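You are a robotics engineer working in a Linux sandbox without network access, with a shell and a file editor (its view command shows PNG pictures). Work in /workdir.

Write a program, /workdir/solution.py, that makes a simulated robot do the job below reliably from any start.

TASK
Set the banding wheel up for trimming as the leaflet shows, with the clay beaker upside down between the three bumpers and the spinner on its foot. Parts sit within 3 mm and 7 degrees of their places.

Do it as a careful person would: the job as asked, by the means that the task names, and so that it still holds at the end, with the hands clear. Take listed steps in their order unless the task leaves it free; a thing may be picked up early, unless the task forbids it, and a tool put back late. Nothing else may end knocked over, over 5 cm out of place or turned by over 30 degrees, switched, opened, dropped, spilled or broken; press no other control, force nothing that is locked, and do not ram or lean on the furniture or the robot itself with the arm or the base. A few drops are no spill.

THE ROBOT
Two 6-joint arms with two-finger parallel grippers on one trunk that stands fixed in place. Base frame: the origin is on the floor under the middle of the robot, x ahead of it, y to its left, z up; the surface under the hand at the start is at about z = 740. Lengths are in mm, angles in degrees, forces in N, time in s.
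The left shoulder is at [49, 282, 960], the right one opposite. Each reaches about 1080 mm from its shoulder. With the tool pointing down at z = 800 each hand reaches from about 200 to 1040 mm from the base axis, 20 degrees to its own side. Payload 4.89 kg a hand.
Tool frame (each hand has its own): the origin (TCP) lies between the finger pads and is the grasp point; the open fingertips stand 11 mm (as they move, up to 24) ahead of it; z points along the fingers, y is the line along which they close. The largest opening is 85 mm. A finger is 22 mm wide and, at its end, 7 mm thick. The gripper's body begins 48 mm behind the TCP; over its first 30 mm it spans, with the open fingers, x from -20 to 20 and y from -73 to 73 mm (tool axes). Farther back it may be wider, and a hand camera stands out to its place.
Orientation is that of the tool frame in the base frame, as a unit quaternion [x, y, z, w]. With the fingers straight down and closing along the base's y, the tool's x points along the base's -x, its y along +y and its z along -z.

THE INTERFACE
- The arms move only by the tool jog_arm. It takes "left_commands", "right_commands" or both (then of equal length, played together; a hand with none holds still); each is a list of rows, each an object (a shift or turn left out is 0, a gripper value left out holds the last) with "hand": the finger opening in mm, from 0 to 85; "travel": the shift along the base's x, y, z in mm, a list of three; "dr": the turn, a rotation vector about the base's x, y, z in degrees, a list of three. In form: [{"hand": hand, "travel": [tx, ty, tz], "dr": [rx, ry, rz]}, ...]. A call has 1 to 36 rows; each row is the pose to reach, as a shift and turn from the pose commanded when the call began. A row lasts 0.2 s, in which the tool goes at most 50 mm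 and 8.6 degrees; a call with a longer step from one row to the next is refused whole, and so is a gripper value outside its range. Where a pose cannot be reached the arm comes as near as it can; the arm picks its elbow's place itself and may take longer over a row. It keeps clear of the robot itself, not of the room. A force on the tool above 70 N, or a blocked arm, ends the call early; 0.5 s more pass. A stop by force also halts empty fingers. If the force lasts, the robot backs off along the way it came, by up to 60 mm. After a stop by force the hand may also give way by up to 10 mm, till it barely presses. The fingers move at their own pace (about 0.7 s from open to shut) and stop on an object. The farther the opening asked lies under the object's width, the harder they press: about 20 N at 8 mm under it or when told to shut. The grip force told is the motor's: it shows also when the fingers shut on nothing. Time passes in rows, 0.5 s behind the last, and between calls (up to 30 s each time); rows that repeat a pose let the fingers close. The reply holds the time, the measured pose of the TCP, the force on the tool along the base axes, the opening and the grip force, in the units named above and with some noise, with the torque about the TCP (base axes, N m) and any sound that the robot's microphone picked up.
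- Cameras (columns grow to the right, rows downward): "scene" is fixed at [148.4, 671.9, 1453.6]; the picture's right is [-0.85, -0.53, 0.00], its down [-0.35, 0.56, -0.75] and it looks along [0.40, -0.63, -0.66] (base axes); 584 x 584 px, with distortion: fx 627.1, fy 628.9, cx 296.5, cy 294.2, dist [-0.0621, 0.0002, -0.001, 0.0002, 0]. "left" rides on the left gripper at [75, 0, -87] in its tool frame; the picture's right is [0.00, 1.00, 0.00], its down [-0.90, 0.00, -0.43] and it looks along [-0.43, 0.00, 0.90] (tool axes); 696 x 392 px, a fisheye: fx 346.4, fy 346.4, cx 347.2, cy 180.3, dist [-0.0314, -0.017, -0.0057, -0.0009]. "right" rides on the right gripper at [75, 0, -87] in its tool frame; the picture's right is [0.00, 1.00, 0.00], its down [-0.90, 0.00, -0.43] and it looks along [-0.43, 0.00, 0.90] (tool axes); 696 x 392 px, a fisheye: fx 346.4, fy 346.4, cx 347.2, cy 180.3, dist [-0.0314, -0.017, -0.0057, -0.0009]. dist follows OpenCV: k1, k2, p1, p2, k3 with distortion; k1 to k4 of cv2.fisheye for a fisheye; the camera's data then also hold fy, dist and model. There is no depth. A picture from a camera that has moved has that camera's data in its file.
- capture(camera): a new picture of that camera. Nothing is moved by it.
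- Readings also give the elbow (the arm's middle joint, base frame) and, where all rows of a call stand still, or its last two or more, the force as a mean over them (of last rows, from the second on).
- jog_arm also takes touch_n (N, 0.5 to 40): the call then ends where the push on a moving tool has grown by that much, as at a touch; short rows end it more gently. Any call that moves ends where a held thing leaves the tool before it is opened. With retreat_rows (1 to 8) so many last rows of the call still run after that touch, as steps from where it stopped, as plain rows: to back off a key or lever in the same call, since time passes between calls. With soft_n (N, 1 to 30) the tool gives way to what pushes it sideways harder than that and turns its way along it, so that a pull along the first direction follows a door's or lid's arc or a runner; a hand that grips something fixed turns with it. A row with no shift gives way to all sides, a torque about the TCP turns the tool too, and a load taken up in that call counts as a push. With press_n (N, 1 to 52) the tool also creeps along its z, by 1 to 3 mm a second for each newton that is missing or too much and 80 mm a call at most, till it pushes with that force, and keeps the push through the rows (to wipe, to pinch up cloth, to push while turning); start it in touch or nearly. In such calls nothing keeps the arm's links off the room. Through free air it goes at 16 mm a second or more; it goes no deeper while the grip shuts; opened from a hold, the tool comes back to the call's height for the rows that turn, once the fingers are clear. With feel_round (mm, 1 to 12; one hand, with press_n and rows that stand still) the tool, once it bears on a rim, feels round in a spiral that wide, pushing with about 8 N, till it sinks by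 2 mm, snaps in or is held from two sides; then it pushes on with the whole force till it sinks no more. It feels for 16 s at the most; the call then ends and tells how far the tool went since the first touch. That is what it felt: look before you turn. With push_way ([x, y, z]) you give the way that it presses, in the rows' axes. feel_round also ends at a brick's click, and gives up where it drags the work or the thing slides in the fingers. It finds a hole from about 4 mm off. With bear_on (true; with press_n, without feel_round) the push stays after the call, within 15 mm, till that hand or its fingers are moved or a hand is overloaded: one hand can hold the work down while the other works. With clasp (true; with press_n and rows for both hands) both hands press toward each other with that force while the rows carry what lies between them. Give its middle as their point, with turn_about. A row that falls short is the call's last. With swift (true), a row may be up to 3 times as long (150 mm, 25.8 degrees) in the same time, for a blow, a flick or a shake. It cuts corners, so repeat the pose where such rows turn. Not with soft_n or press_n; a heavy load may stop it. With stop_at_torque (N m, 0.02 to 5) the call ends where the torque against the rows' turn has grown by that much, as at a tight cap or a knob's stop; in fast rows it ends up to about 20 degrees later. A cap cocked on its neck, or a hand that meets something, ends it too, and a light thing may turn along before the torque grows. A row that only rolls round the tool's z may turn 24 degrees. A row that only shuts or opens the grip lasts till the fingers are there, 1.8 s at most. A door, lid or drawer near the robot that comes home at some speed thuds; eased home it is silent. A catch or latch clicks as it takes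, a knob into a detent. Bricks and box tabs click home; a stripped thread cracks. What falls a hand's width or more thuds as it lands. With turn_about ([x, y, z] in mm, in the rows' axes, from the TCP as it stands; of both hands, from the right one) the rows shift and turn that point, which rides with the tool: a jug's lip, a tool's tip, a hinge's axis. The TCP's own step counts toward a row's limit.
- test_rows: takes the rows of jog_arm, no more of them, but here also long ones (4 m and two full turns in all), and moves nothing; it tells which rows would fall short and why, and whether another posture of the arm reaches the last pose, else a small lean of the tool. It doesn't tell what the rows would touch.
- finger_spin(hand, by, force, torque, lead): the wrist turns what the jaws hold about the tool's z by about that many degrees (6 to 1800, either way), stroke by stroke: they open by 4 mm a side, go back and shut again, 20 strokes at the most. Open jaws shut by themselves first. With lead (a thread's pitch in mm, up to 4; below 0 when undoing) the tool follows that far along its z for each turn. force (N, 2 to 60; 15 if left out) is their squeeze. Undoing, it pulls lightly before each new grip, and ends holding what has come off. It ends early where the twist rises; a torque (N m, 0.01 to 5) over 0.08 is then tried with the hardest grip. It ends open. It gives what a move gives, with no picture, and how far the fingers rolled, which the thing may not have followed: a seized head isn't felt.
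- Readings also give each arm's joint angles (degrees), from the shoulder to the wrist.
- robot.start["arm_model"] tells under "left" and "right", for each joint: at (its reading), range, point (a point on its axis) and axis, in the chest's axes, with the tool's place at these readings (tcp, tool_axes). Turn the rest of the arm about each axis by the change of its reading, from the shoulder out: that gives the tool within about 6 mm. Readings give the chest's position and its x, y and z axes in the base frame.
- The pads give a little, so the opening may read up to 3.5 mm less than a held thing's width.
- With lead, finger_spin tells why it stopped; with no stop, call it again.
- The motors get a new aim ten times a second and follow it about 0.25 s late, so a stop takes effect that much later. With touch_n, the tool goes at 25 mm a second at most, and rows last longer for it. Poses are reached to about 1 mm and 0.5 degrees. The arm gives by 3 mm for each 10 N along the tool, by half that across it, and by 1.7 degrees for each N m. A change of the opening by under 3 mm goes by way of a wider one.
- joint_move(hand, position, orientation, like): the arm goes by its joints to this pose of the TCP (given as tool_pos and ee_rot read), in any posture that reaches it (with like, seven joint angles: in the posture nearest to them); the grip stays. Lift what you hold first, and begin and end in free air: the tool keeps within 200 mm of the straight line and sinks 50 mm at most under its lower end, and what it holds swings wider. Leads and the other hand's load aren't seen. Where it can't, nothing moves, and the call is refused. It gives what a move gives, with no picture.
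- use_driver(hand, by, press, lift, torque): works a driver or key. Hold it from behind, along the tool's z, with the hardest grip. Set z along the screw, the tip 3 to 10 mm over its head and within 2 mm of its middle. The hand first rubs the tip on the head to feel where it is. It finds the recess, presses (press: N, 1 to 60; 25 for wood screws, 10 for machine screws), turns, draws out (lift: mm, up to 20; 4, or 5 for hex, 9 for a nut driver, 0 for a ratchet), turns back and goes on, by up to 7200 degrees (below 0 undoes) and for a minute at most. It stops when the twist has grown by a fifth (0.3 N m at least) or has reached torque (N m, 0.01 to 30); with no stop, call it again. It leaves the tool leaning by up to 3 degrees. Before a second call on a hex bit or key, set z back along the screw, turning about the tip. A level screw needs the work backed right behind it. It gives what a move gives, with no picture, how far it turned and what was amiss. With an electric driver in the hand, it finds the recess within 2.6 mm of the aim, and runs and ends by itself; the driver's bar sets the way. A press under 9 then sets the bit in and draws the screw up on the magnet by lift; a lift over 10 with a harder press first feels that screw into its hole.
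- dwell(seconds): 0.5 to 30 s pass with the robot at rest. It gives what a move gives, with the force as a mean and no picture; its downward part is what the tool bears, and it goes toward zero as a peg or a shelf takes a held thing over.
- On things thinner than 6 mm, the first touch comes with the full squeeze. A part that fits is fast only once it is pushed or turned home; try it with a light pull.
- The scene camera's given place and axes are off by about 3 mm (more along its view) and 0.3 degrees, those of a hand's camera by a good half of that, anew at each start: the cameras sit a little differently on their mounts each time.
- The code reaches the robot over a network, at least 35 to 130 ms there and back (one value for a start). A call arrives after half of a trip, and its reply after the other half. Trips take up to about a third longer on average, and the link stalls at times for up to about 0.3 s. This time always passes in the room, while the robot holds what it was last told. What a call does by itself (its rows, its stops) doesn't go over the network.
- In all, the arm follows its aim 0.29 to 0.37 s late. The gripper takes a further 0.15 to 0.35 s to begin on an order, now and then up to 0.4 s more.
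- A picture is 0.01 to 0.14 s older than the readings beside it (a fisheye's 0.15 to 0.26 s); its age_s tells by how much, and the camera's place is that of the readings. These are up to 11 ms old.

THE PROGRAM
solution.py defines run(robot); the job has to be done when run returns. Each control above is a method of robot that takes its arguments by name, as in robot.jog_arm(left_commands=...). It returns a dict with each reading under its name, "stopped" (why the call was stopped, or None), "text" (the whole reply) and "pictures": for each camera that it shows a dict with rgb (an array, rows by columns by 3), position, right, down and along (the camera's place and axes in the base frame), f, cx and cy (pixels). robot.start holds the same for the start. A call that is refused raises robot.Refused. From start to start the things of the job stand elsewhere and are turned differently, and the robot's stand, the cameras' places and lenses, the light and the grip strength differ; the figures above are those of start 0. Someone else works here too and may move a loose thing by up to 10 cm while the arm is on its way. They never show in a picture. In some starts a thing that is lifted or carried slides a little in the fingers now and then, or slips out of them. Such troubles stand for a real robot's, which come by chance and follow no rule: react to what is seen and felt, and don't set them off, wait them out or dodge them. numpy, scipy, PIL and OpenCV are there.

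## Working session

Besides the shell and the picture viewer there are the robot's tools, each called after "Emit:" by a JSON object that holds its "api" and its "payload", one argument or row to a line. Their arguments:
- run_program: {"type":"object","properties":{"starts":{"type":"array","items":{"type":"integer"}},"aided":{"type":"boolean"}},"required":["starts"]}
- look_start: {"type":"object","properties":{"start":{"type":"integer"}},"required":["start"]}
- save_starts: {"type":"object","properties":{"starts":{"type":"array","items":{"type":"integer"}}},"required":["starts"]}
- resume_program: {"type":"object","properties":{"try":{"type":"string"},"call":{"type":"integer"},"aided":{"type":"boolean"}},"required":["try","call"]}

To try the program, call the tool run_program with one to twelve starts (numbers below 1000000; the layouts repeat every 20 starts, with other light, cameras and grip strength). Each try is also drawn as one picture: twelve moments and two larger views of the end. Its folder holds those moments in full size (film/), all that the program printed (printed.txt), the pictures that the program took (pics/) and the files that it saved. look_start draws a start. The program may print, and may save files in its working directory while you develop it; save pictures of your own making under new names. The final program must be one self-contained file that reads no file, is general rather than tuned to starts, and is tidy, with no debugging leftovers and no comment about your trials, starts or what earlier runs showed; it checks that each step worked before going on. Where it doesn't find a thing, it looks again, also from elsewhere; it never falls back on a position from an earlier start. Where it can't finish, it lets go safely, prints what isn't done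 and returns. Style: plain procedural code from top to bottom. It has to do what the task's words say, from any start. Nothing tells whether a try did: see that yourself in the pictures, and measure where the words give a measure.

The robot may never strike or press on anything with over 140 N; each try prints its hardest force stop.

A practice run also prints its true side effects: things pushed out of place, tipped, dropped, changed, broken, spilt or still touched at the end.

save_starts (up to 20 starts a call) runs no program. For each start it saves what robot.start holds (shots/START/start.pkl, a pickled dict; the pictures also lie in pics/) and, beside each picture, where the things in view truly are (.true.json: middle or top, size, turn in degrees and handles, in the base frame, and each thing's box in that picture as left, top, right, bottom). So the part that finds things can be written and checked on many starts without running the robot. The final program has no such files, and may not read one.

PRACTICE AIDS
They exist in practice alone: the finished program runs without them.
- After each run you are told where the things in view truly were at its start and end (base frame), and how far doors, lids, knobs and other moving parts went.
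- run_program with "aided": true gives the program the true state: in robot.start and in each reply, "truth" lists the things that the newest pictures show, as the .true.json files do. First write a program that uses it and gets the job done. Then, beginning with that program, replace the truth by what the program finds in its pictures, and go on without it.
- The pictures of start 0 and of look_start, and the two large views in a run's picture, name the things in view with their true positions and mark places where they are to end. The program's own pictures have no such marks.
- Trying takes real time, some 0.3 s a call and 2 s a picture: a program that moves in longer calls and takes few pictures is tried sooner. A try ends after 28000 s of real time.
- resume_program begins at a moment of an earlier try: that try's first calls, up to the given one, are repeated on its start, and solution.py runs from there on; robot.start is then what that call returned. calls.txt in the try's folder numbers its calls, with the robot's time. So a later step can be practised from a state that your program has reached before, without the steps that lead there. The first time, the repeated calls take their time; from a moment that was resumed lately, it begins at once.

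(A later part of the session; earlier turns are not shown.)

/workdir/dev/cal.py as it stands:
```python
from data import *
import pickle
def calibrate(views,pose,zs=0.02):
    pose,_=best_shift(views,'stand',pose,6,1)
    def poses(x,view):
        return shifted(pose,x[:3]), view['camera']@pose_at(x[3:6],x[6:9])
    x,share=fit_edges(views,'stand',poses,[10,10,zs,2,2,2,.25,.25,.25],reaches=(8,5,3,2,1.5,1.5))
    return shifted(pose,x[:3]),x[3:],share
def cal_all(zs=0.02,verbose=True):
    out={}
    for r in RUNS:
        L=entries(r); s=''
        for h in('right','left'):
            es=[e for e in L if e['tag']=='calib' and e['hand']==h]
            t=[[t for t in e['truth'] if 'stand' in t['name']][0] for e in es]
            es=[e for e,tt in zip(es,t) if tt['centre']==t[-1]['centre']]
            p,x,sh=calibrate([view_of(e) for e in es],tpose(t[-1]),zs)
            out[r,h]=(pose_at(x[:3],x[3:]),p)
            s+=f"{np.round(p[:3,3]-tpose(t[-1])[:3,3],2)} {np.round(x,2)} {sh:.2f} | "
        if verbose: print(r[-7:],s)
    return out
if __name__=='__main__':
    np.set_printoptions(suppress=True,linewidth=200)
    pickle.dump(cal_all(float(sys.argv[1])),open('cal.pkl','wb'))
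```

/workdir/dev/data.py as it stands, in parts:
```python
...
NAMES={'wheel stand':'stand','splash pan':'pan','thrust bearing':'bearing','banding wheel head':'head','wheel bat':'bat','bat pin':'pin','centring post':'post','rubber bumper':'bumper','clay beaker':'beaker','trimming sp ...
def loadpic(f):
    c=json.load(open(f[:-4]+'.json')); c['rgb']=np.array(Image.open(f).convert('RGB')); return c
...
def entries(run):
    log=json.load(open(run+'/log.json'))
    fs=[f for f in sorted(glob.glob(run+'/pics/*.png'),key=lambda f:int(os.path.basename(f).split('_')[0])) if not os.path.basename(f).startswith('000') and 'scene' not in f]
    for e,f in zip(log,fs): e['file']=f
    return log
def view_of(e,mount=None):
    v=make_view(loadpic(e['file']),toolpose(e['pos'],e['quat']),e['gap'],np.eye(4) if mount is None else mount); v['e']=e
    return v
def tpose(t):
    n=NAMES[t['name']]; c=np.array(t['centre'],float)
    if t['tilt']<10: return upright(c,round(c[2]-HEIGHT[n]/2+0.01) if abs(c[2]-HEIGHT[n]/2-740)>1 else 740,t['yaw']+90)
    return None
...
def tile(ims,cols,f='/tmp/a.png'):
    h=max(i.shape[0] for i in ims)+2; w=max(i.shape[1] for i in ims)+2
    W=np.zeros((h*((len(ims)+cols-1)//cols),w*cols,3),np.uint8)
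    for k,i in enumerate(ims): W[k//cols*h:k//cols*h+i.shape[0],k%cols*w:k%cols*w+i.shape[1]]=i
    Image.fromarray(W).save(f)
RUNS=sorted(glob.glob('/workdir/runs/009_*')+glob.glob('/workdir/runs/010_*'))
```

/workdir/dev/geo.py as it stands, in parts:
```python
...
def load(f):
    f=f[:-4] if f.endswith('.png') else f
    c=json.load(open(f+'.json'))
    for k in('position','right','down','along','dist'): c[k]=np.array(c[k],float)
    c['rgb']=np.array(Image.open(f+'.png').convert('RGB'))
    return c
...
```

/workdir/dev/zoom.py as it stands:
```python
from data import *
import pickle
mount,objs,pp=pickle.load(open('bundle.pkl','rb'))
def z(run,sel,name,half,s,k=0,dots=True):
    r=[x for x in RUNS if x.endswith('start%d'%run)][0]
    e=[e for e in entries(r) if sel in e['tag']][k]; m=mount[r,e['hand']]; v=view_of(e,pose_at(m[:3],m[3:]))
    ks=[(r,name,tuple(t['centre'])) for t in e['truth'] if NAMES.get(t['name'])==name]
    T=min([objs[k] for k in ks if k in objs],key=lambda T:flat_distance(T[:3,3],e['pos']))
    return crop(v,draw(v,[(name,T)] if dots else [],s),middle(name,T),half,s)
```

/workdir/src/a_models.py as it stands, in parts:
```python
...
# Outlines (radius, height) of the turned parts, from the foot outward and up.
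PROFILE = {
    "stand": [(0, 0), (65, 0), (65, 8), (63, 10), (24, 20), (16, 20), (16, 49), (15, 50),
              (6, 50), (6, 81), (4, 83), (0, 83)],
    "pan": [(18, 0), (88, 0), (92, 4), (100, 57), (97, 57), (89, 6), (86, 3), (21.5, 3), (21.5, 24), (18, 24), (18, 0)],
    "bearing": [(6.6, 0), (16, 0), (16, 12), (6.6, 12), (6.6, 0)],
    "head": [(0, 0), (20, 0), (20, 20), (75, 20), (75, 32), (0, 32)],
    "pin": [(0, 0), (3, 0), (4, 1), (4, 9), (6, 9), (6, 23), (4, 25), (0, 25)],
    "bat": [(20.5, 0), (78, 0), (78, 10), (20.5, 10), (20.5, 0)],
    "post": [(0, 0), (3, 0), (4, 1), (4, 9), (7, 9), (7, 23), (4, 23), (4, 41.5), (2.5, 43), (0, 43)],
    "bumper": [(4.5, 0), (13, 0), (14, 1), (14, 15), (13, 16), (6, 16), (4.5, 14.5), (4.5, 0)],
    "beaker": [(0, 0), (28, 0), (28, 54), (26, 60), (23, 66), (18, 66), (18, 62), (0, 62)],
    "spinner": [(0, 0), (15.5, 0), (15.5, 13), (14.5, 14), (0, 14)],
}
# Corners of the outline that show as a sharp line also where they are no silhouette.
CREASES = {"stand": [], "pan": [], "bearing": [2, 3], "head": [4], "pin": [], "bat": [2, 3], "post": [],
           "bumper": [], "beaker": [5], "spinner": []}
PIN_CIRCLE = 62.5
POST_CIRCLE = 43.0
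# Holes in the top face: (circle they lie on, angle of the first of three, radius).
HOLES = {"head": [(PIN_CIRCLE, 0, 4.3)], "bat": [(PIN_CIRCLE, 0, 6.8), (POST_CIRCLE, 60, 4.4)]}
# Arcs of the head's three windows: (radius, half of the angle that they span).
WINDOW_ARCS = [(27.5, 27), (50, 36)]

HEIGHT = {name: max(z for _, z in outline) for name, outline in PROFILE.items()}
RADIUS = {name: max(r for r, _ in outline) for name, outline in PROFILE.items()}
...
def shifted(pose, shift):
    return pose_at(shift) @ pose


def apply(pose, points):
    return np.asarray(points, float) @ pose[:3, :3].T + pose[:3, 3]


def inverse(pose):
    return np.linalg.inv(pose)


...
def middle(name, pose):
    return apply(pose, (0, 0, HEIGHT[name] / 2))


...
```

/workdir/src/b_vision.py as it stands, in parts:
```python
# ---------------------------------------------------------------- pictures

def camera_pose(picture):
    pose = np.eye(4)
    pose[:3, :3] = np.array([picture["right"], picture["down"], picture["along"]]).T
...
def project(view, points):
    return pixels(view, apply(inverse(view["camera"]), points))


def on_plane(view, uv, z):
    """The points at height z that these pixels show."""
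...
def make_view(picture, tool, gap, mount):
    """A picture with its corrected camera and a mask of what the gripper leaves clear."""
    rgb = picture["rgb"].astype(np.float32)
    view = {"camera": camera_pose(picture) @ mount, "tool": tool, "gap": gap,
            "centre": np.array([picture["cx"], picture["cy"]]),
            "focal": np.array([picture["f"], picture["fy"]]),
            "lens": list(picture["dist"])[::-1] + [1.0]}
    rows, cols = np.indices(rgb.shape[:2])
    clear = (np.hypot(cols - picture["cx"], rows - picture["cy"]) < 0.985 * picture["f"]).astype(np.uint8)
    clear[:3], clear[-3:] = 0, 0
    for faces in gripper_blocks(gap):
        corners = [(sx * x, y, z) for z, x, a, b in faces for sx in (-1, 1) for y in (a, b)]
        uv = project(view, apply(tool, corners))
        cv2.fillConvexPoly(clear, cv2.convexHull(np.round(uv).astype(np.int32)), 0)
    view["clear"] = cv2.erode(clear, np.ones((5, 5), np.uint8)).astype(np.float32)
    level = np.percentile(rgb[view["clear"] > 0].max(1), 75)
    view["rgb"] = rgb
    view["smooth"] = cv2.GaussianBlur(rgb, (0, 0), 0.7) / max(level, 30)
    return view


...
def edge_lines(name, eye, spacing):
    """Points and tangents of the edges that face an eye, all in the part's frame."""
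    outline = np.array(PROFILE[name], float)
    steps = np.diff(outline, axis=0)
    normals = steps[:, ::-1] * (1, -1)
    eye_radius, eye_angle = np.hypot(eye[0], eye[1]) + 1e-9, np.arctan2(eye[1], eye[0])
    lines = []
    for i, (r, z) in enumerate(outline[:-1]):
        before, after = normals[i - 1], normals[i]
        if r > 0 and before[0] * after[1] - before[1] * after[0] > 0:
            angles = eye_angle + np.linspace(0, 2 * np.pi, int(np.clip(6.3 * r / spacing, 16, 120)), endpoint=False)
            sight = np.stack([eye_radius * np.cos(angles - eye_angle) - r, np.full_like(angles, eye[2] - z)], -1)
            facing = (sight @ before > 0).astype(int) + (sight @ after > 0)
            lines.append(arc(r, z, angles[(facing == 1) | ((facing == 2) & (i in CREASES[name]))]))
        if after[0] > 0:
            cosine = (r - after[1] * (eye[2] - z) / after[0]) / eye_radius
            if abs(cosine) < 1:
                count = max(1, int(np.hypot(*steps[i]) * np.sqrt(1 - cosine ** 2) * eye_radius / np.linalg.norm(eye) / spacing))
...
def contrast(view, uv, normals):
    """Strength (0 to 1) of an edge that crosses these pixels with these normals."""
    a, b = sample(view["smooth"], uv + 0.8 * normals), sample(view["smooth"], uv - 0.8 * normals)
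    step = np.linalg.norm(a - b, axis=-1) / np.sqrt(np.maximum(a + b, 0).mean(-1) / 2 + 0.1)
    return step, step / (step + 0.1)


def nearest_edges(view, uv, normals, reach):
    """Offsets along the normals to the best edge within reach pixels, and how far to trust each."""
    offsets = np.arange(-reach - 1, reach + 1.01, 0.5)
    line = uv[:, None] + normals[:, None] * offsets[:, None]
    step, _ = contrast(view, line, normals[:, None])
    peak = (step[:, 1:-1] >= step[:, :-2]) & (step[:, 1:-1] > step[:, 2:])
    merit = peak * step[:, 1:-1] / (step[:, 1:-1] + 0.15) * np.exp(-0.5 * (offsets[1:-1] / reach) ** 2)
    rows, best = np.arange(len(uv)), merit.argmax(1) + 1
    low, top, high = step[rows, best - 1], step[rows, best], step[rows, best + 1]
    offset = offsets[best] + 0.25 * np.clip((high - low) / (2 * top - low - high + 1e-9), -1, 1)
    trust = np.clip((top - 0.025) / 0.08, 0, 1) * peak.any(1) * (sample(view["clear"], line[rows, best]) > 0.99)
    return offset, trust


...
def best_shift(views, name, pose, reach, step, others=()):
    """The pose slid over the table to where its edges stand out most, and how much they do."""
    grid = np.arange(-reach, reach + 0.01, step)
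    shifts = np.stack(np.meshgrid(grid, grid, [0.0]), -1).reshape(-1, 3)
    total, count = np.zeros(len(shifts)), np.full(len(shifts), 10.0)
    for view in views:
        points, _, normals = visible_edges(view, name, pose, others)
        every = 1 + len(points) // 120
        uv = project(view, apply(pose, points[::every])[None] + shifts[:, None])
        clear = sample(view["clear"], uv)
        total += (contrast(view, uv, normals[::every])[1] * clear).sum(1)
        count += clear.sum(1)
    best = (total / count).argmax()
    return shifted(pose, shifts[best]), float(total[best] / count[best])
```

View /workdir/start0/pics/000_scene.png

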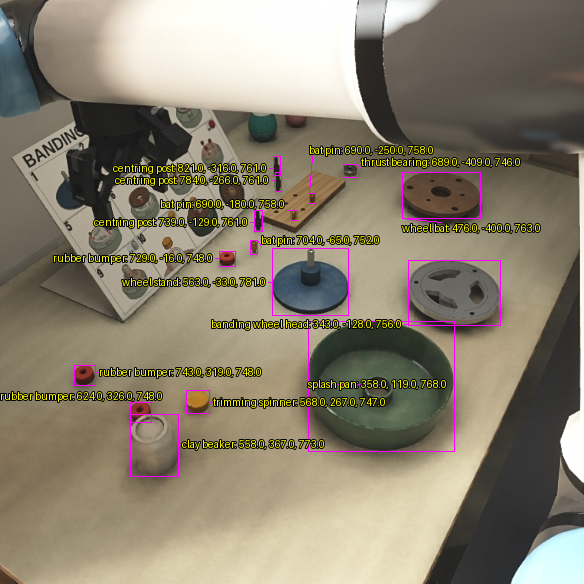

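```bash
cd /workdir/dev; cat > t.py <<'E'
from data import *
r=[x for x in RUNS if x.endswith('start7')][0]
L=[e for e in entries(r) if e['tag']=='survey']
for e in L: print(e['hand'],e['pos'],e['quat'],e['gap'])
tile([loadpic(e['file'])['rgb'][::-1,::-1] for e in L],2)
E
python3 t.py; cat ../solution.py | tail -50
```

```text
right [445.6, -451.8, 1037.5] [0.001, 0.989, -0.001, -0.148] 85.3
right [725.7, -447.8, 1034.2] [0.0, 0.989, 0.002, -0.146] 85.3
right [726.3, -180.7, 1031.9] [0.0, 0.989, 0.002, -0.146] 85.3
right [446.8, -179.9, 1034.6] [0.0, 0.989, -0.002, -0.149] 85.3
left [445.2, 340.1, 1035.3] [0.0, 0.989, 0.001, -0.148] 85.1
left [727.3, 340.3, 1032.6] [0.001, 0.989, -0.002, -0.147] 85.1
left [726.9, 81.9, 1038.3] [0.0, 0.989, 0.0, -0.147] 85.1
left [445.0, 80.6, 1034.2] [0.0, 0.989, 0.0, -0.147] 85.1
    S.last=S.robot.jog_arm(**{h+'_commands':rows},**kw)
    return S.last
def fine(h,p,r):
    for i in range(3):
        go(h,p,r)
        if np.linalg.norm(pos(h)-p)<0.25: break
def grip(h,g,n=6):
    S.last=S.robot.jog_arm(**{h+'_commands':[{'hand':g}]*n})
def snap(h):
    r=S.robot.capture(camera=h); S.last=dict(S.last,truth=r.get('truth')); return r['pictures'][h]
def truth(name): return [t for t in S.last['truth'] if name in t['name']]
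def show(name): print('   ',[(t['centre'],t['yaw'],t['tilt']) for t in truth(name)],name)
import json
LOG=[]
def look_pose(cam,target,yaw=0):
    al=np.array(target,float)-cam; al/=np.linalg.norm(al)
    rt=Rot.from_euler('z',yaw,degrees=True).apply([0,1,0]); rt=rt-al*(rt@al); rt/=np.linalg.norm(rt)
    dn=np.cross(al,rt)
    Ct=np.array([[0,1,0],[-0.903,0,-0.43],[-0.43,0,0.903]]).T
    R=Rot.from_matrix(np.array([rt,dn,al]).T@Ct.T)
    return np.array(cam,float)-R.apply([75,0,-87]),R
def shot(h,tag):
    p=snap(h)
    LOG.append(dict(tag=tag,hand=h,pos=S.last[h+'_tool_pos'],quat=S.last[h+'_ee_rot'],gap=S.last[h+'_finger_gap'],truth=S.last.get('truth'),joints=S.last[h+'_joint angles']))
    json.dump(LOG,open('log.json','w'))
def U(a): return np.array([np.cos(np.radians(a)),np.sin(np.radians(a)),0])
def at(p,z): return np.array([p[0],p[1],z],float)
PARK={'left':[430,520,1050],'right':[430,-560,1050]}
def run(robot):
    init(robot); t0=time.time()
    go('left',PARK['left'],DOWN,step=48)
    for h,ys in (('right',(-450,-180)),('left',(340,80))):
        for x,y in ((400,ys[0]),(680,ys[0]),(680,ys[1]),(400,ys[1])):
            p,R=look_pose(np.array([x,y,1140.]),[x+60,y,740])
            go(h,p,R,step=48,hold=3); shot(h,'survey')
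        s=np.array(truth('stand')[0]['centre'])
        for yaw,back,z in ((0,-20,960),(0,110,900),(80,60,930),(-80,60,930)):
            p,R=look_pose(at(s-back*U(yaw),z),at(s+15*U(yaw),760),yaw)
            if p[2]<865: 
                p[2]=865
            go(h,p,R,step=48,hold=3); shot(h,'calib')
        go(h,at(s,900),DOWN,step=48)
        todo=[t for t in S.last['truth'] if (t['centre'][1]>30)==(h=='left') and t['name'] in ('thrust bearing','bat pin','centring post','rubber bumper','clay beaker','trimming spinner','wheel bat','banding wheel head','splash pan')]
        while todo:
            t=min(todo,key=lambda t:np.linalg.norm(np.array(t['centre'])-pos(h))); todo.remove(t)
            g={'thrust bearing':50,'bat pin':30,'centring post':32,'rubber bumper':46,'trimming spinner':48,'clay beaker':76,'wheel bat':76,'banding wheel head':64,'splash pan':62}[t['name']]
            go(h,at(t['centre'],865),DOWN,hand=g,step=48,hold=4); shot(h,'hover '+t['name'])
        go(h,at(pos(h),950),step=48,hold=0,hand=85)
        go(h,PARK[h],DOWN,step=48)
    print(time.time()-t0)
```

View /tmp/a.png

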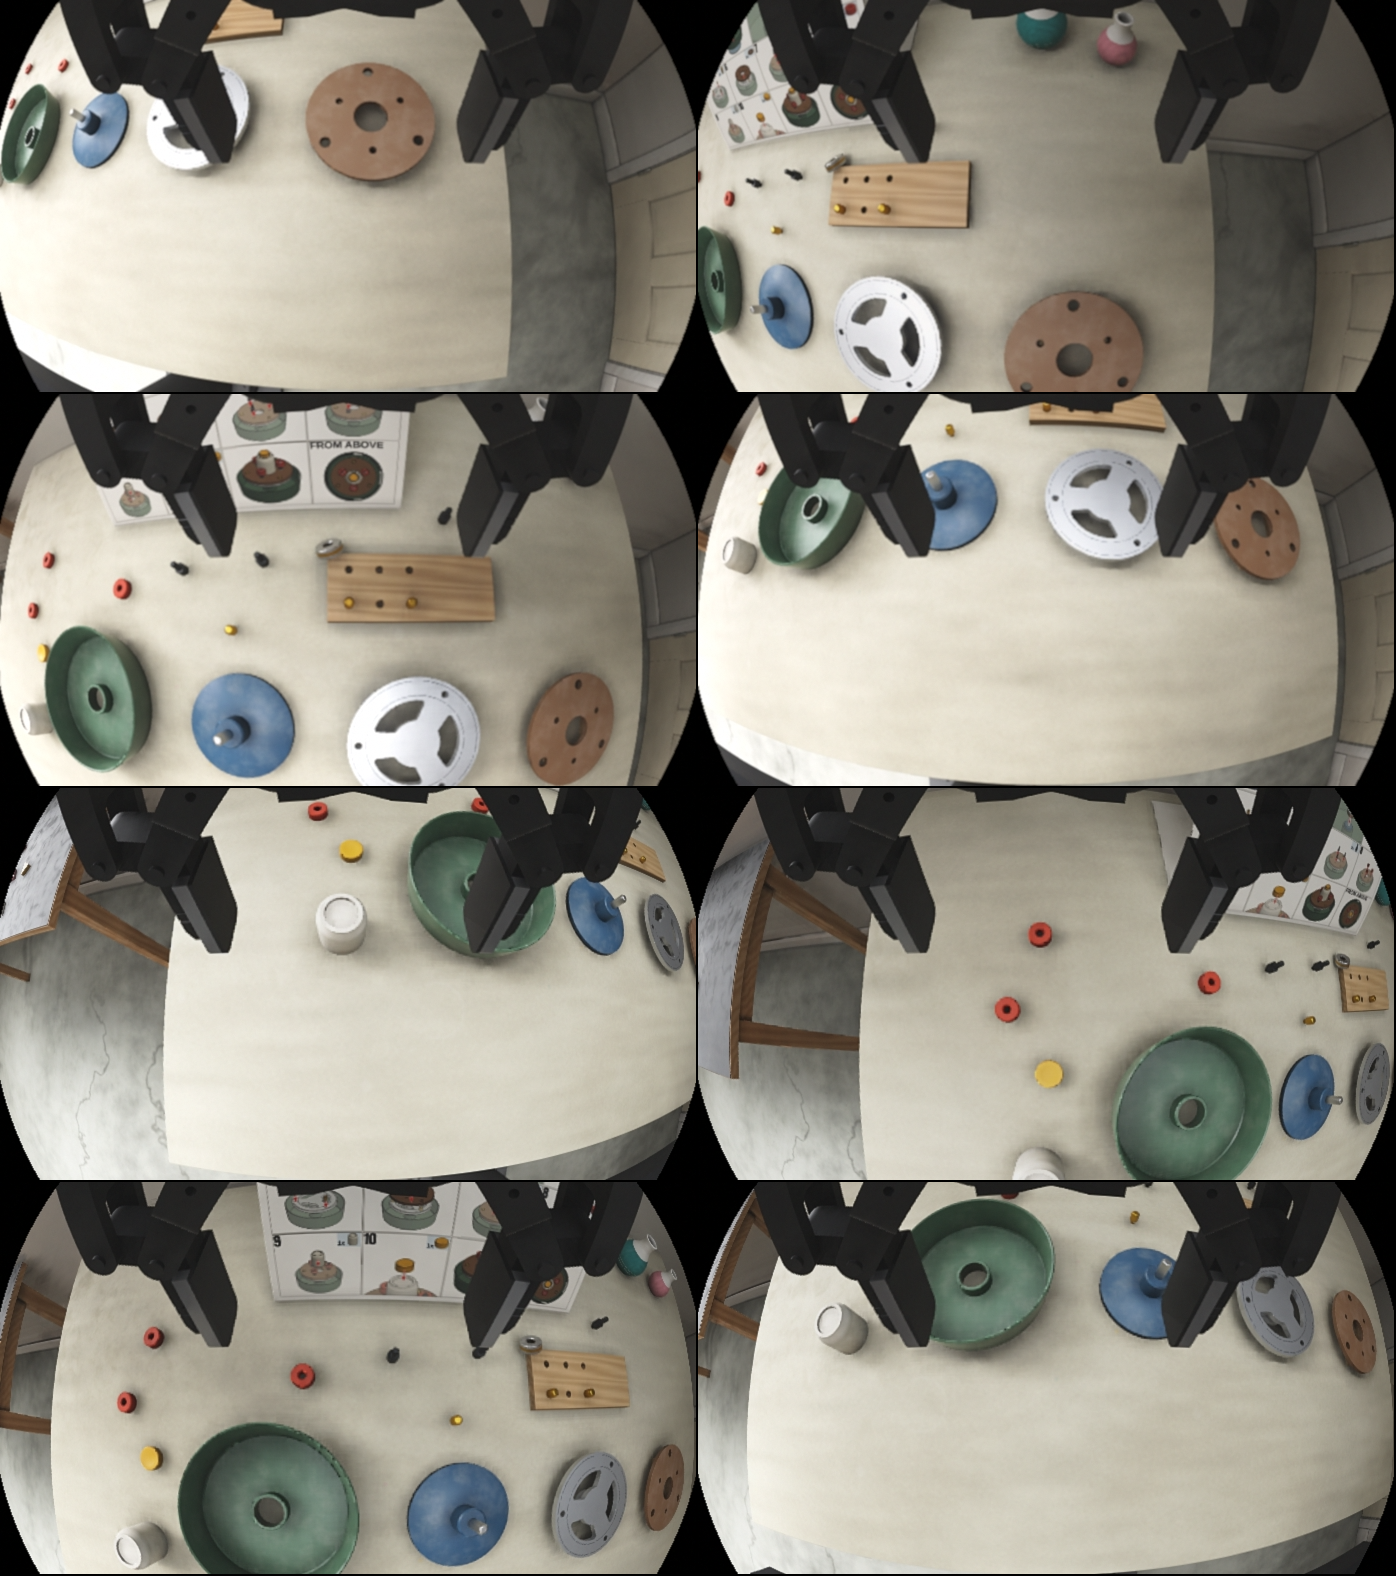

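```bash
cd /workdir/dev; cat > t.py <<'E'
from zoom import *
ims=[z(7,'calib','stand',50,6,k,False) for k in (0,1,2)]+[z(7,'hover splash','pan',50,6,0,False),z(7,'hover clay','beaker',75,4,0,False),z(0,'hover thrust','bearing',50,6,0,False)]
tile(ims,3)
E
python3 t.py
```

```text
(no output)
```

View /tmp/a.png

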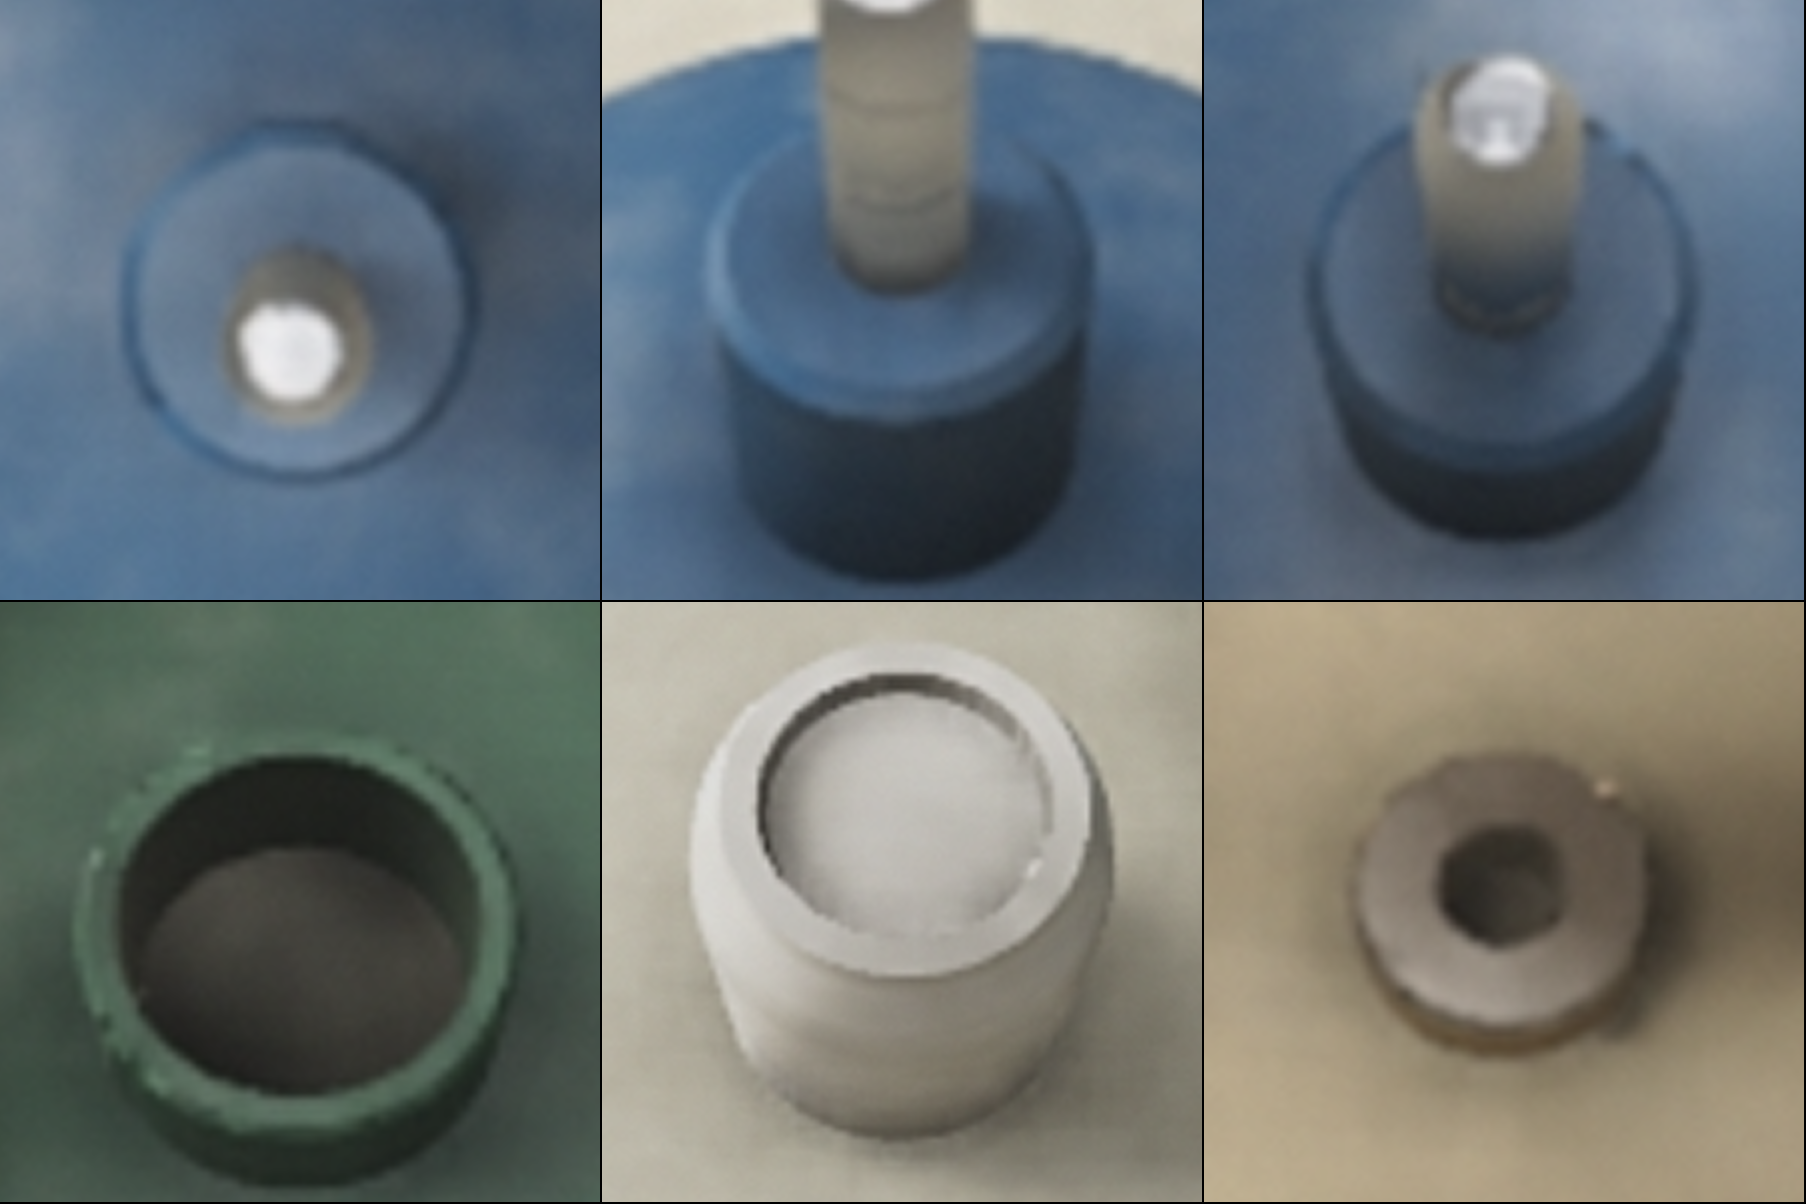

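```bash
cd /workdir; python3 - <<'E'
import re
s=open('src/a_models.py').read()
s=s.replace('''    "stand": [(0, 0), (65, 0), (65, 8), (63, 10), (24, 20), (16, 20), (16, 49), (15, 50),
              (6, 50), (6, 81), (4, 83), (0, 83)],''','''    "stand": [(0, 0), (65, 0), (65, 10), (63.5, 11), (17, 12), (17, 48), (15, 50),
              (6, 50), (6, 80), (3.7, 83), (0, 83)],''')
s=s.replace('"stand": [], ','"stand": [4, 5, 9], ')
s=s.replace('PIN_CIRCLE = 62.5','PIN_CIRCLE = 63.0')
s=s.replace('(21.5, 3), (21.5, 24), (18, 24)','(21.5, 3), (21.5, 23), (20.5, 24), (18, 24)')
s=s.replace('(6, 23), (4, 25)','(6, 22.5), (4, 25)')
s=s.replace('(28, 54), (26, 60), (23, 66)','(28, 52), (26.3, 59), (22.7, 66)')
open('src/a_models.py','w').write(s)
s=open('src/b_vision.py').read()
s=s.replace('''        if r > 0 and before[0] * after[1] - before[1] * after[0] > 0:''','''        if r > 0 and (before[0] * after[1] - before[1] * after[0] > 0 or i in CREASES[name]):''')
s=s.replace('''    step = np.linalg.norm(a - b, axis=-1) / np.sqrt(np.maximum(a + b, 0).mean(-1) / 2 + 0.1)
    return step, step / (step + 0.1)
''','''    step = np.linalg.norm(a - b, axis=-1)
    return step, step / np.sqrt(np.maximum(a + b, 0).mean(-1) / 2 + 0.1)
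''')
s=s.replace('''    step, _ = contrast(view, line, normals[:, None])
    peak = (step[:, 1:-1] >= step[:, :-2]) & (step[:, 1:-1] > step[:, 2:])
    merit = peak * step[:, 1:-1] / (step[:, 1:-1] + 0.15) * np.exp(-0.5 * (offsets[1:-1] / reach) ** 2)
''','''    step, strength = contrast(view, line, normals[:, None])
    peak = (step[:, 1:-1] >= step[:, :-2]) & (step[:, 1:-1] > step[:, 2:])
    merit = peak * (strength / (strength + 0.15) * np.exp(-0.5 * (offsets / reach) ** 2))[:, 1:-1]
''')
s=s.replace("np.clip((top - 0.025) / 0.08, 0, 1)","np.clip((strength[rows, best] - 0.025) / 0.08, 0, 1)")
s=s.replace('''        total += (contrast(view, uv, normals[::every])[1] * clear).sum(1)
''','''        strength = contrast(view, uv, normals[::every])[1]
        total += (clear * strength / (strength + 0.1)).sum(1)
''')
s=s.replace('''cv2.GaussianBlur(rgb, (0, 0), 0.7) / max(level, 30)''','''cv2.GaussianBlur((rgb / max(level, 30)) ** GAMMA, (0, 0), 0.7).astype(np.float32)''')
s=s.replace("# ---------------------------------------------------------------- pictures\n","# ---------------------------------------------------------------- pictures\nimport os\nGAMMA=float(os.environ.get('GAMMA',1))\n")
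open('src/b_vision.py','w').write(s)
E
cd dev; (GAMMA=1 python3 bundle.py > /tmp/g1.txt &  GAMMA=2 python3 bundle.py > /tmp/g2.txt; wait); cat /tmp/g1.txt /tmp/g2.txt
```

```text
pp [ 0.13 -0.15] mount mean [ 0.37  0.15  0.23 -0.04  0.07 -0.03] sd [1.   1.   2.17 0.07 0.13 0.13]
stand mad 0.32 trust 0.90 dxy [ 0.06 -0.07] [0.41 0.27] [(0.0, 1.5), (65.6, 1.5), (64.9, 9.8), (63.7, 11.0), (16.3, 13.9), (17.0, 48.1), (15.1, 50.0), (6.0, 50.0), (6.0, 80.1), (3.8, 83.0), (0.0, 83.0)]
pan mad 0.34 trust 0.92 dxy [-0.11 -0.13] [0.33 0.41] [(17.7, 1.5), (88.0, 0.0), (92.8, 2.1), (99.8, 56.1), (97.1, 56.5), (89.0, 6.0), (86.0, 3.0), (21.3, 3.0), (21.4, 20.4), (19.2, 22.6), (17.6, 24.3), (17.7, 1.5)]
bearing mad 0.35 trust 0.92 dxy [-0.01  0.04] [0.27 0.24] [(7.2, -0.9), (16.1, 1.0), (15.4, 12.0), (6.9, 11.7), (7.2, -0.9)]
head mad 0.20 trust 0.89 dxy [-0.05 -0.1 ] [0.41 0.32] [(0.0, 0.0), (20.0, 0.0), (20.0, 20.0), (74.7, 21.6), (75.0, 32.1), (0.0, 32.1)]
pin mad 0.26 trust 0.96 dxy [0.01 0.01] [0.33 0.24] [(0.0, 0.2), (2.7, 0.2), (3.5, 1.5), (4.7, 8.9), (5.8, 9.3), (5.8, 22.3), (4.1, 24.8), (0.0, 24.8)]
bat mad 0.17 trust 0.90 dxy [0.06 0.06] [0.34 0.32] [(20.7, 0.2), (77.9, 0.7), (77.8, 9.8), (20.5, 9.7), (20.7, 0.2)]
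post mad 0.21 trust 0.96 dxy [-0.02 -0.14] [0.36 0.28] [(0.0, 0.3), (2.6, 0.3), (4.2, 3.0), (4.0, 9.0), (6.7, 8.5), (6.8, 23.0), (3.9, 23.0), (3.8, 40.9), (2.7, 42.9), (0.0, 42.9)]
bumper mad 0.17 trust 0.97 dxy [-0.13 -0.07] [0.28 0.22] [(5.3, -0.8), (12.7, 0.2), (13.9, 2.0), (13.9, 14.6), (12.8, 15.9), (6.0, 16.0), (4.6, 15.2), (5.3, -0.8)]
beaker mad 0.20 trust 0.83 dxy [-0.11 -0.01] [0.32 0.47] [(0.0, 1.5), (28.0, 1.5), (27.9, 51.2), (26.4, 58.4), (22.6, 66.1), (17.9, 66.0), (18.0, 62.0), (0.0, 62.0)]
spinner mad 0.28 trust 0.98 dxy [ 0.08 -0.14] [0.34 0.32] [(0.0, 0.8), (15.3, 0.8), (15.2, 13.2), (14.5, 14.0), (0.0, 14.0)]
[[63.01  0.    3.93]] [[63.01  0.    6.6 ]
 [43.02 60.    4.25]] [[27.17 27.  ]
 [49.73 36.  ]]
pp [ 0.16 -0.14] mount mean [ 0.34  0.19  0.21 -0.03  0.08 -0.03] sd [0.99 1.   2.17 0.07 0.13 0.13]
stand mad 0.32 trust 0.90 dxy [ 0.06 -0.09] [0.41 0.27] [(0.0, 1.2), (65.7, 1.2), (65.1, 9.9), (63.7, 11.1), (16.5, 13.8), (17.0, 48.3), (15.1, 50.1), (6.0, 50.0), (6.0, 80.1), (3.7, 83.3), (0.0, 83.3)]
pan mad 0.32 trust 0.93 dxy [-0.1  -0.13] [0.33 0.41] [(17.7, 1.3), (88.0, -0.0), (92.8, 1.8), (99.8, 56.4), (97.1, 56.6), (89.0, 6.0), (86.0, 3.0), (21.6, 3.0), (21.4, 20.7), (19.3, 22.7), (17.7, 24.3), (17.7, 1.3)]
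bearing mad 0.35 trust 0.92 dxy [-0.02  0.04] [0.27 0.25] [(7.4, -1.1), (16.1, 0.8), (15.3, 12.3), (7.1, 11.8), (7.4, -1.1)]
head mad 0.18 trust 0.94 dxy [-0.05 -0.09] [0.42 0.32] [(0.0, 0.0), (20.0, 0.0), (20.0, 20.0), (74.7, 21.8), (75.0, 32.1), (0.0, 32.1)]
pin mad 0.25 trust 0.93 dxy [-0.    0.01] [0.34 0.23] [(0.0, 0.2), (2.8, 0.2), (3.7, 1.5), (4.7, 8.9), (6.0, 9.3), (6.0, 22.3), (4.3, 24.9), (0.0, 24.9)]
bat mad 0.17 trust 0.89 dxy [0.07 0.11] [0.34 0.31] [(20.9, 0.2), (77.9, 0.8), (77.8, 9.9), (20.6, 9.8), (20.9, 0.2)]
post mad 0.19 trust 0.94 dxy [-0.02 -0.14] [0.36 0.27] [(0.0, 0.1), (2.8, 0.1), (4.8, 3.7), (4.0, 9.0), (6.9, 8.5), (7.0, 23.2), (4.2, 23.0), (4.0, 41.0), (2.8, 43.0), (0.0, 43.0)]
bumper mad 0.17 trust 0.94 dxy [-0.12 -0.07] [0.27 0.22] [(5.4, -0.8), (12.9, 0.1), (14.1, 1.8), (14.1, 14.7), (13.0, 16.0), (6.0, 16.0), (5.1, 15.5), (5.4, -0.8)]
beaker mad 0.19 trust 0.90 dxy [-0.11 -0.02] [0.32 0.46] [(0.0, 1.5), (28.0, 1.5), (27.9, 51.2), (26.5, 58.4), (22.5, 66.2), (18.0, 66.2), (18.0, 62.0), (0.0, 62.0)]
spinner mad 0.37 trust 0.96 dxy [ 0.12 -0.04] [0.32 0.37] [(0.0, 0.5), (15.5, 0.5), (15.0, 13.7), (14.5, 14.0), (0.0, 14.0)]
[[63.    0.    4.11]] [[63.01  0.    6.77]
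 [43.02 60.    4.46]] [[27.03 27.  ]
 [49.87 36.  ]]
```

```bash
cd /workdir; python3 - <<'E'
import re
s=open('src/a_models.py').read()
a=s.index('PROFILE = {'); b=s.index('HEIGHT = {')
s=s[:a]+'''PROFILE = {
    "stand": [(0, 0), (65, 0), (65, 10), (63.7, 11), (17, 14), (17, 48.2), (15, 50),
              (6, 50), (6, 80), (3.7, 83.2), (0, 83.2)],
    "pan": [(17.8, 0), (88, 0), (92.8, 2), (100, 56.6), (97, 56.6), (89, 6), (86, 3),
            (21.5, 3), (21.5, 23), (20.5, 24), (17.8, 24), (17.8, 0)],
    "bearing": [(7, 0), (16, 0), (16, 11.3), (15.3, 12), (7, 12), (7, 0)],
    "head": [(0, 0), (20, 0), (20, 22), (75, 22), (75, 32), (0, 32)],
    "pin": [(0, 0), (3, 0), (4, 1.5), (4, 9), (6, 9), (6, 22.3), (4.2, 25), (0, 25)],
    "bat": [(20.7, 0), (78, 0), (78, 10), (20.7, 10), (20.7, 0)],
    "post": [(0, 0), (3, 0), (4, 1.5), (4, 9), (7, 9), (7, 23), (4, 23), (4, 41), (2.8, 43), (0, 43)],
    "bumper": [(5, 0), (13, 0), (14, 1.4), (14, 14.6), (13, 16), (6, 16), (5, 15.4), (5, 0)],
    "beaker": [(0, 0), (28, 0), (28, 51), (26.5, 58.4), (22.5, 66), (18, 66), (18, 62), (0, 62)],
    "spinner": [(0, 0), (15.5, 0), (15.5, 13), (14.7, 14), (0, 14)],
}
# Corners of the outline that show as a sharp line also where they are no silhouette.
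CREASES = {"stand": [4, 5, 9], "bearing": [4], "head": [4], "bat": [2, 3], "beaker": [5]}
PIN_CIRCLE = 63.0
POST_CIRCLE = 43.0
# Holes in the top face: (circle they lie on, angle of the first of three, radius).
HOLES = {"head": [(PIN_CIRCLE, 0, 4.2)], "bat": [(PIN_CIRCLE, 0, 6.8), (POST_CIRCLE, 60, 4.45)]}
# Arcs of the head's three windows: (radius, half of the angle that they span).
WINDOW_ARCS = [(27, 27), (50, 36)]

'''+s[b:]
open('src/a_models.py','w').write(s)
s=open('src/b_vision.py').read()
s=s.replace("import os\nGAMMA=float(os.environ.get('GAMMA',1))\n","")
s=s.replace("** GAMMA","** 2").replace("i in CREASES[name]","i in CREASES.get(name, [])")
s=s.replace("return step, step / np.sqrt(np.maximum(a + b, 0).mean(-1) / 2 + 0.1)","return step, step / (2 * ((a + b).mean(-1) / 2 + 0.02) ** 0.75)")
open('src/b_vision.py','w').write(s)
E
cd dev; python3 cal.py 0.02 | cut -c1-170
```

```text
_start2 [ 0.23 -0.07 -0.01] [ 0.19  1.3  -1.91 -0.25  0.26 -0.05] 0.76 | [ 0.74 -0.84  0.  ] [-0.45 -0.68  1.31 -0.23  0.4  -0.39] 0.63 | 
_start5 [-0.02 -0.2  -0.  ] [ 0.69  2.41  0.56 -0.11  0.07  0.02] 0.65 | [0.6  0.36 0.01] [-0.84  0.03  1.2  -0.17  0.13 -0.01] 0.67 | 
_start7 [ 0.1   0.22 -0.01] [-0.98 -0.32 -2.42 -0.18  0.2  -0.01] 0.76 | [-0.45  0.66  0.  ] [ 1.3   0.73  1.67 -0.13 -0.14 -0.01] 0.79 | 
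_start8 [ 0.06 -0.42 -0.01] [ 1.42  0.83  2.54 -0.17  0.13 -0.1 ] 0.73 | [0.19 0.31 0.01] [ 1.03 -2.16  1.17 -0.05 -0.12 -0.12] 0.75 | 
_start0 [ 0.41 -0.29 -0.01] [ 0.12 -1.9  -2.2  -0.03  0.22  0.  ] 0.79 | [-0.34 -0.34 -0.  ] [ 0.55  0.57  0.58 -0.11 -0.07 -0.11] 0.77 | 
start14 [-0.33  0.01 -0.01] [-1.03  0.09 -3.13 -0.05 -0.01  0.12] 0.76 | [-1.05 -0.12  0.  ] [ 1.98 -0.7   3.34 -0.11  0.24  0.05] 0.79 | 
start15 [-0.36 -0.2  -0.  ] [-1.13 -0.28  1.33 -0.01 -0.13 -0.06] 0.75 | [-0.41  0.4   0.  ] [-1.95 -0.55 -3.36 -0.23  0.3  -0.28] 0.76 | 
start16 [ 0.23 -0.57 -0.  ] [-0.23 -0.37  0.15 -0.06  0.03 -0.11] 0.70 | [-0.53  0.1   0.  ] [-0.55 -0.13 -1.96 -0.14  0.16 -0.06] 0.79 | 
start17 [ 0.17  0.5  -0.01] [ 0.68 -1.42  1.58 -0.21  0.04  0.26] 0.78 | [ 0.17 -0.16 -0.  ] [ 1.26  0.1   0.9  -0.12  0.09  0.2 ] 0.79 | 
start18 [ 0.6  -0.09 -0.  ] [ 1.63  0.54 -1.45 -0.23  0.08  0.05] 0.76 | [ 0.05 -0.11 -0.  ] [ 2.26 -0.61  3.38 -0.01  0.22 -0.1 ] 0.77 | 
start19 [-0.2 -0.5 -0. ] [ 0.52 -0.48  2.11 -0.1   0.05 -0.21] 0.72 | [-0.45 -0.26  0.  ] [-0.2  -0.03 -1.54 -0.27 -0.    0.01] 0.73 | 
_start3 [ 0.83 -0.59 -0.01] [ 0.67 -0.72 -0.41 -0.16  0.13 -0.02] 0.82 | [-0.02 -0.51  0.01] [-0.02  0.55 -0.69 -0.23  0.2  -0.09] 0.83 | 
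_start6 [ 1.24 -0.12 -0.  ] [ 0.2   0.81 -0.98 -0.25  0.25 -0.1 ] 0.77 | [ 0.61 -0.42  0.01] [-1.54  0.51  3.32 -0.09 -0.03  0.06] 0.76 | 
_start9 [-0.08  0.17 -0.  ] [-0.07 -0.44  3.94 -0.14  0.06  0.13] 0.78 | [-0.76  0.37  0.  ] [-0.52 -0.45  3.96 -0.05  0.12 -0.05] 0.78 | 
```

```bash
cd /workdir/dev; cat > col.py <<'E'
from data import *
import pickle
np.set_printoptions(suppress=True,linewidth=200,precision=2)
cal=pickle.load(open('cal.pkl','rb'))
def silhouette(v,n,T):
    m=np.zeros(v['rgb'].shape[:2],np.uint8); O=PROFILE[n]; a=np.linspace(0,2*np.pi,24,endpoint=False)
    for (r0,z0),(r1,z1) in zip(O[:-1],O[1:]):
        P=np.vstack([arc(r0,z0,a)[:,:3],arc(r1,z1,a)[:,:3]])
        cv2.fillConvexPoly(m,cv2.convexHull(np.round(project(v,apply(T,P))*16).astype(np.int32)),1,shift=4)
    return m
out={}
for r in RUNS:
    W={}
    for e in entries(r):
        if e['tag']=='calib': continue
        v=view_of(e,cal[r,e['hand']][0]); rgb=cv2.GaussianBlur(v['rgb'],(0,0),0.7)
        uv=np.stack(np.meshgrid(np.arange(0,696,4),np.arange(0,392,4)),-1); P=on_plane(v,uv,740)
        ok=(v['clear'][::4,::4]>0)&(P[...,0]>250)&(P[...,0]<850)&(np.abs(P[...,1])<500)
        px=rgb[::4,::4][ok]; w=np.median(px,0)
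        W.setdefault(e['hand']+e['tag'][:5],[]).append(w)
        white=np.median(W[e['hand']+'surve'],0)
        for t in e['truth']:
            if t['name'] in NAMES and tpose(t) is not None:
                n=NAMES[t['name']]; T=tpose(t); c=apply(inverse(v['camera']),middle(n,T))
                if c[2]<0.7*np.linalg.norm(c): continue
                if n=='pin' and T[2,3]>743: T=shifted(T,(0,0,0))
                m=cv2.erode(silhouette(v,n,T),np.ones((3,3),np.uint8))>0
                if m.sum()<8 or v['clear'][m].mean()<0.95: continue
                out.setdefault((n,e['tag'][:5]),[]).append(np.r_[np.median(np.log((rgb[m]+4)/(white+4))@np.array([[1,-1,0],[0,-1,1],[1/3,1/3,1/3]]).T,0)])
        if e['tag']=='survey':
            L=np.log((px+4)/(w+4))@np.array([[1,-1,0],[0,-1,1],[1/3,1/3,1/3]]).T
            out.setdefault(('table','s'),[]).append(np.percentile(L,[25,75],axis=0).ravel())
    print(r[-7:],[ (k,np.median(x,0).astype(int).tolist(),int(np.std(np.array(x)[:,1]))) for k,x in W.items()])
for k in sorted(out): a=np.array(out[k]); print(k,len(a),*[np.percentile(a[:,i],[2,50,98]) for i in range(a.shape[1])])
pickle.dump(out,open('col.pkl','wb'))
E
python3 col.py
```

```text
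_start2 [('rightsurve', [189, 184, 168], 5), ('righthover', [156, 154, 141], 15), ('leftsurve', [200, 187, 162], 18), ('lefthover', [175, 162, 140], 19)]
_start5 [('rightsurve', [218, 200, 173], 12), ('righthover', [179, 160, 143], 28), ('leftsurve', [184, 180, 158], 13), ('lefthover', [168, 160, 139], 17)]
_start7 [('rightsurve', [196, 189, 177], 24), ('righthover', [170, 160, 147], 11), ('leftsurve', [185, 180, 162], 20), ('lefthover', [166, 161, 145], 21)]
_start8 [('rightsurve', [150, 147, 127], 22), ('righthover', [135, 130, 115], 11), ('leftsurve', [139, 132, 112], 19), ('lefthover', [135, 130, 108], 17)]
_start0 [('rightsurve', [204, 185, 154], 4), ('righthover', [186, 167, 139], 8), ('leftsurve', [220, 195, 160], 9), ('lefthover', [202, 178, 145], 15)]
start14 [('rightsurve', [201, 189, 164], 13), ('righthover', [195, 183, 154], 9), ('leftsurve', [200, 183, 152], 13), ('lefthover', [191, 176, 150], 26)]
start15 [('rightsurve', [185, 172, 143], 18), ('righthover', [157, 145, 117], 10), ('leftsurve', [178, 164, 132], 27), ('lefthover', [155, 144, 117], 21)]
start16 [('rightsurve', [198, 175, 145], 15), ('righthover', [177, 156, 120], 13), ('leftsurve', [205, 193, 162], 18), ('lefthover', [197, 183, 152], 26)]
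start17 [('rightsurve', [238, 226, 191], 8), ('righthover', [219, 207, 167], 16), ('leftsurve', [200, 191, 162], 4), ('lefthover', [182, 171, 142], 19)]
start18 [('rightsurve', [241, 235, 208], 13), ('righthover', [204, 195, 169], 19), ('leftsurve', [219, 211, 182], 15), ('lefthover', [204, 196, 167], 27)]
start19 [('rightsurve', [221, 206, 177], 20), ('righthover', [174, 153, 129], 25), ('leftsurve', [205, 199, 175], 5), ('lefthover', [214, 206, 180], 25)]
_start3 [('rightsurve', [206, 203, 178], 17), ('righthover', [175, 175, 145], 15), ('leftsurve', [176, 175, 153], 24), ('lefthover', [198, 193, 167], 19)]
_start6 [('rightsurve', [227, 232, 215], 14), ('righthover', [209, 215, 198], 14), ('leftsurve', [227, 222, 194], 15), ('lefthover', [218, 212, 184], 17)]
_start9 [('rightsurve', [204, 198, 175], 12), ('righthover', [179, 171, 154], 10), ('leftsurve', [179, 165, 139], 14), ('lefthover', [194, 178, 149], 22)]
('bat', 'hover') 17 [0.16 0.18 0.22] [-0.16 -0.1  -0.06] [-0.82 -0.61 -0.51]
('bat', 'surve') 29 [0.14 0.19 0.23] [-0.19 -0.12 -0.06] [-0.82 -0.56 -0.35]
('beaker', 'hover') 22 [-0.02  0.    0.03] [-0.01  0.03  0.07] [-0.45 -0.08  0.24]
('beaker', 'surve') 31 [-0.02 -0.    0.02] [-0.01  0.04  0.08] [-0.29 -0.08  0.14]
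('bearing', 'hover') 51 [-0.07 -0.01  0.02] [0.01 0.05 0.13] [-1.07 -0.55  0.26]
('bearing', 'surve') 37 [-0.07 -0.03  0.02] [0.01 0.09 0.16] [-0.93 -0.05  0.31]
('bumper', 'hover') 139 [0.45 0.83 0.9 ] [-0.17 -0.09  0.01] [-1.03 -0.75 -0.49]
('bumper', 'surve') 105 [0.64 0.79 0.87] [-0.17 -0.09 -0.  ] [-1.04 -0.68 -0.4 ]
('head', 'hover') 17 [-0.07 -0.05 -0.01] [0.08 0.12 0.15] [-0.21  0.07  0.22]
('head', 'surve') 38 [-0.11 -0.04  0.  ] [0.05 0.13 0.17] [-0.42  0.08  0.36]
('pan', 'hover') 4 [-0.24 -0.22 -0.22] [-0.09 -0.07 -0.04] [-0.96 -0.65 -0.56]
('pan', 'surve') 17 [-0.23 -0.21 -0.15] [-0.11 -0.03  0.02] [-0.77 -0.62 -0.37]
('pin', 'hover') 198 [0.19 0.29 0.34] [-0.81 -0.68 -0.48] [-1.2  -0.94 -0.56]
('pin', 'surve') 130 [0.05 0.23 0.32] [-0.77 -0.61 -0.17] [-0.96 -0.66 -0.14]
('post', 'hover') 147 [-0.06 -0.03  0.03] [0.   0.07 0.12] [-1.58 -1.34 -0.96]
('post', 'surve') 113 [-0.06 -0.02  0.04] [-0.03  0.04  0.13] [-1.48 -1.22 -0.71]
('spinner', 'hover') 45 [0.07 0.18 0.27] [-1.01 -0.87 -0.13] [-0.53 -0.31  0.05]
('spinner', 'surve') 41 [0.1  0.16 0.23] [-0.93 -0.7  -0.39] [-0.43 -0.27  0.05]
('stand', 'hover') 7 [-0.3  -0.25 -0.21] [0.24 0.26 0.33] [-0.61 -0.49 -0.37]
('stand', 'surve') 34 [-0.32 -0.27 -0.23] [0.22 0.3  0.34] [-0.73 -0.51 -0.26]
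('table', 's') 112 [-0.08 -0.02 -0.  ] [-0.07 -0.02 -0.  ] [-0.36 -0.19 -0.1 ] [-0.03  0.    0.02] [0.   0.03 0.09] [0.03 0.1  0.26]
```

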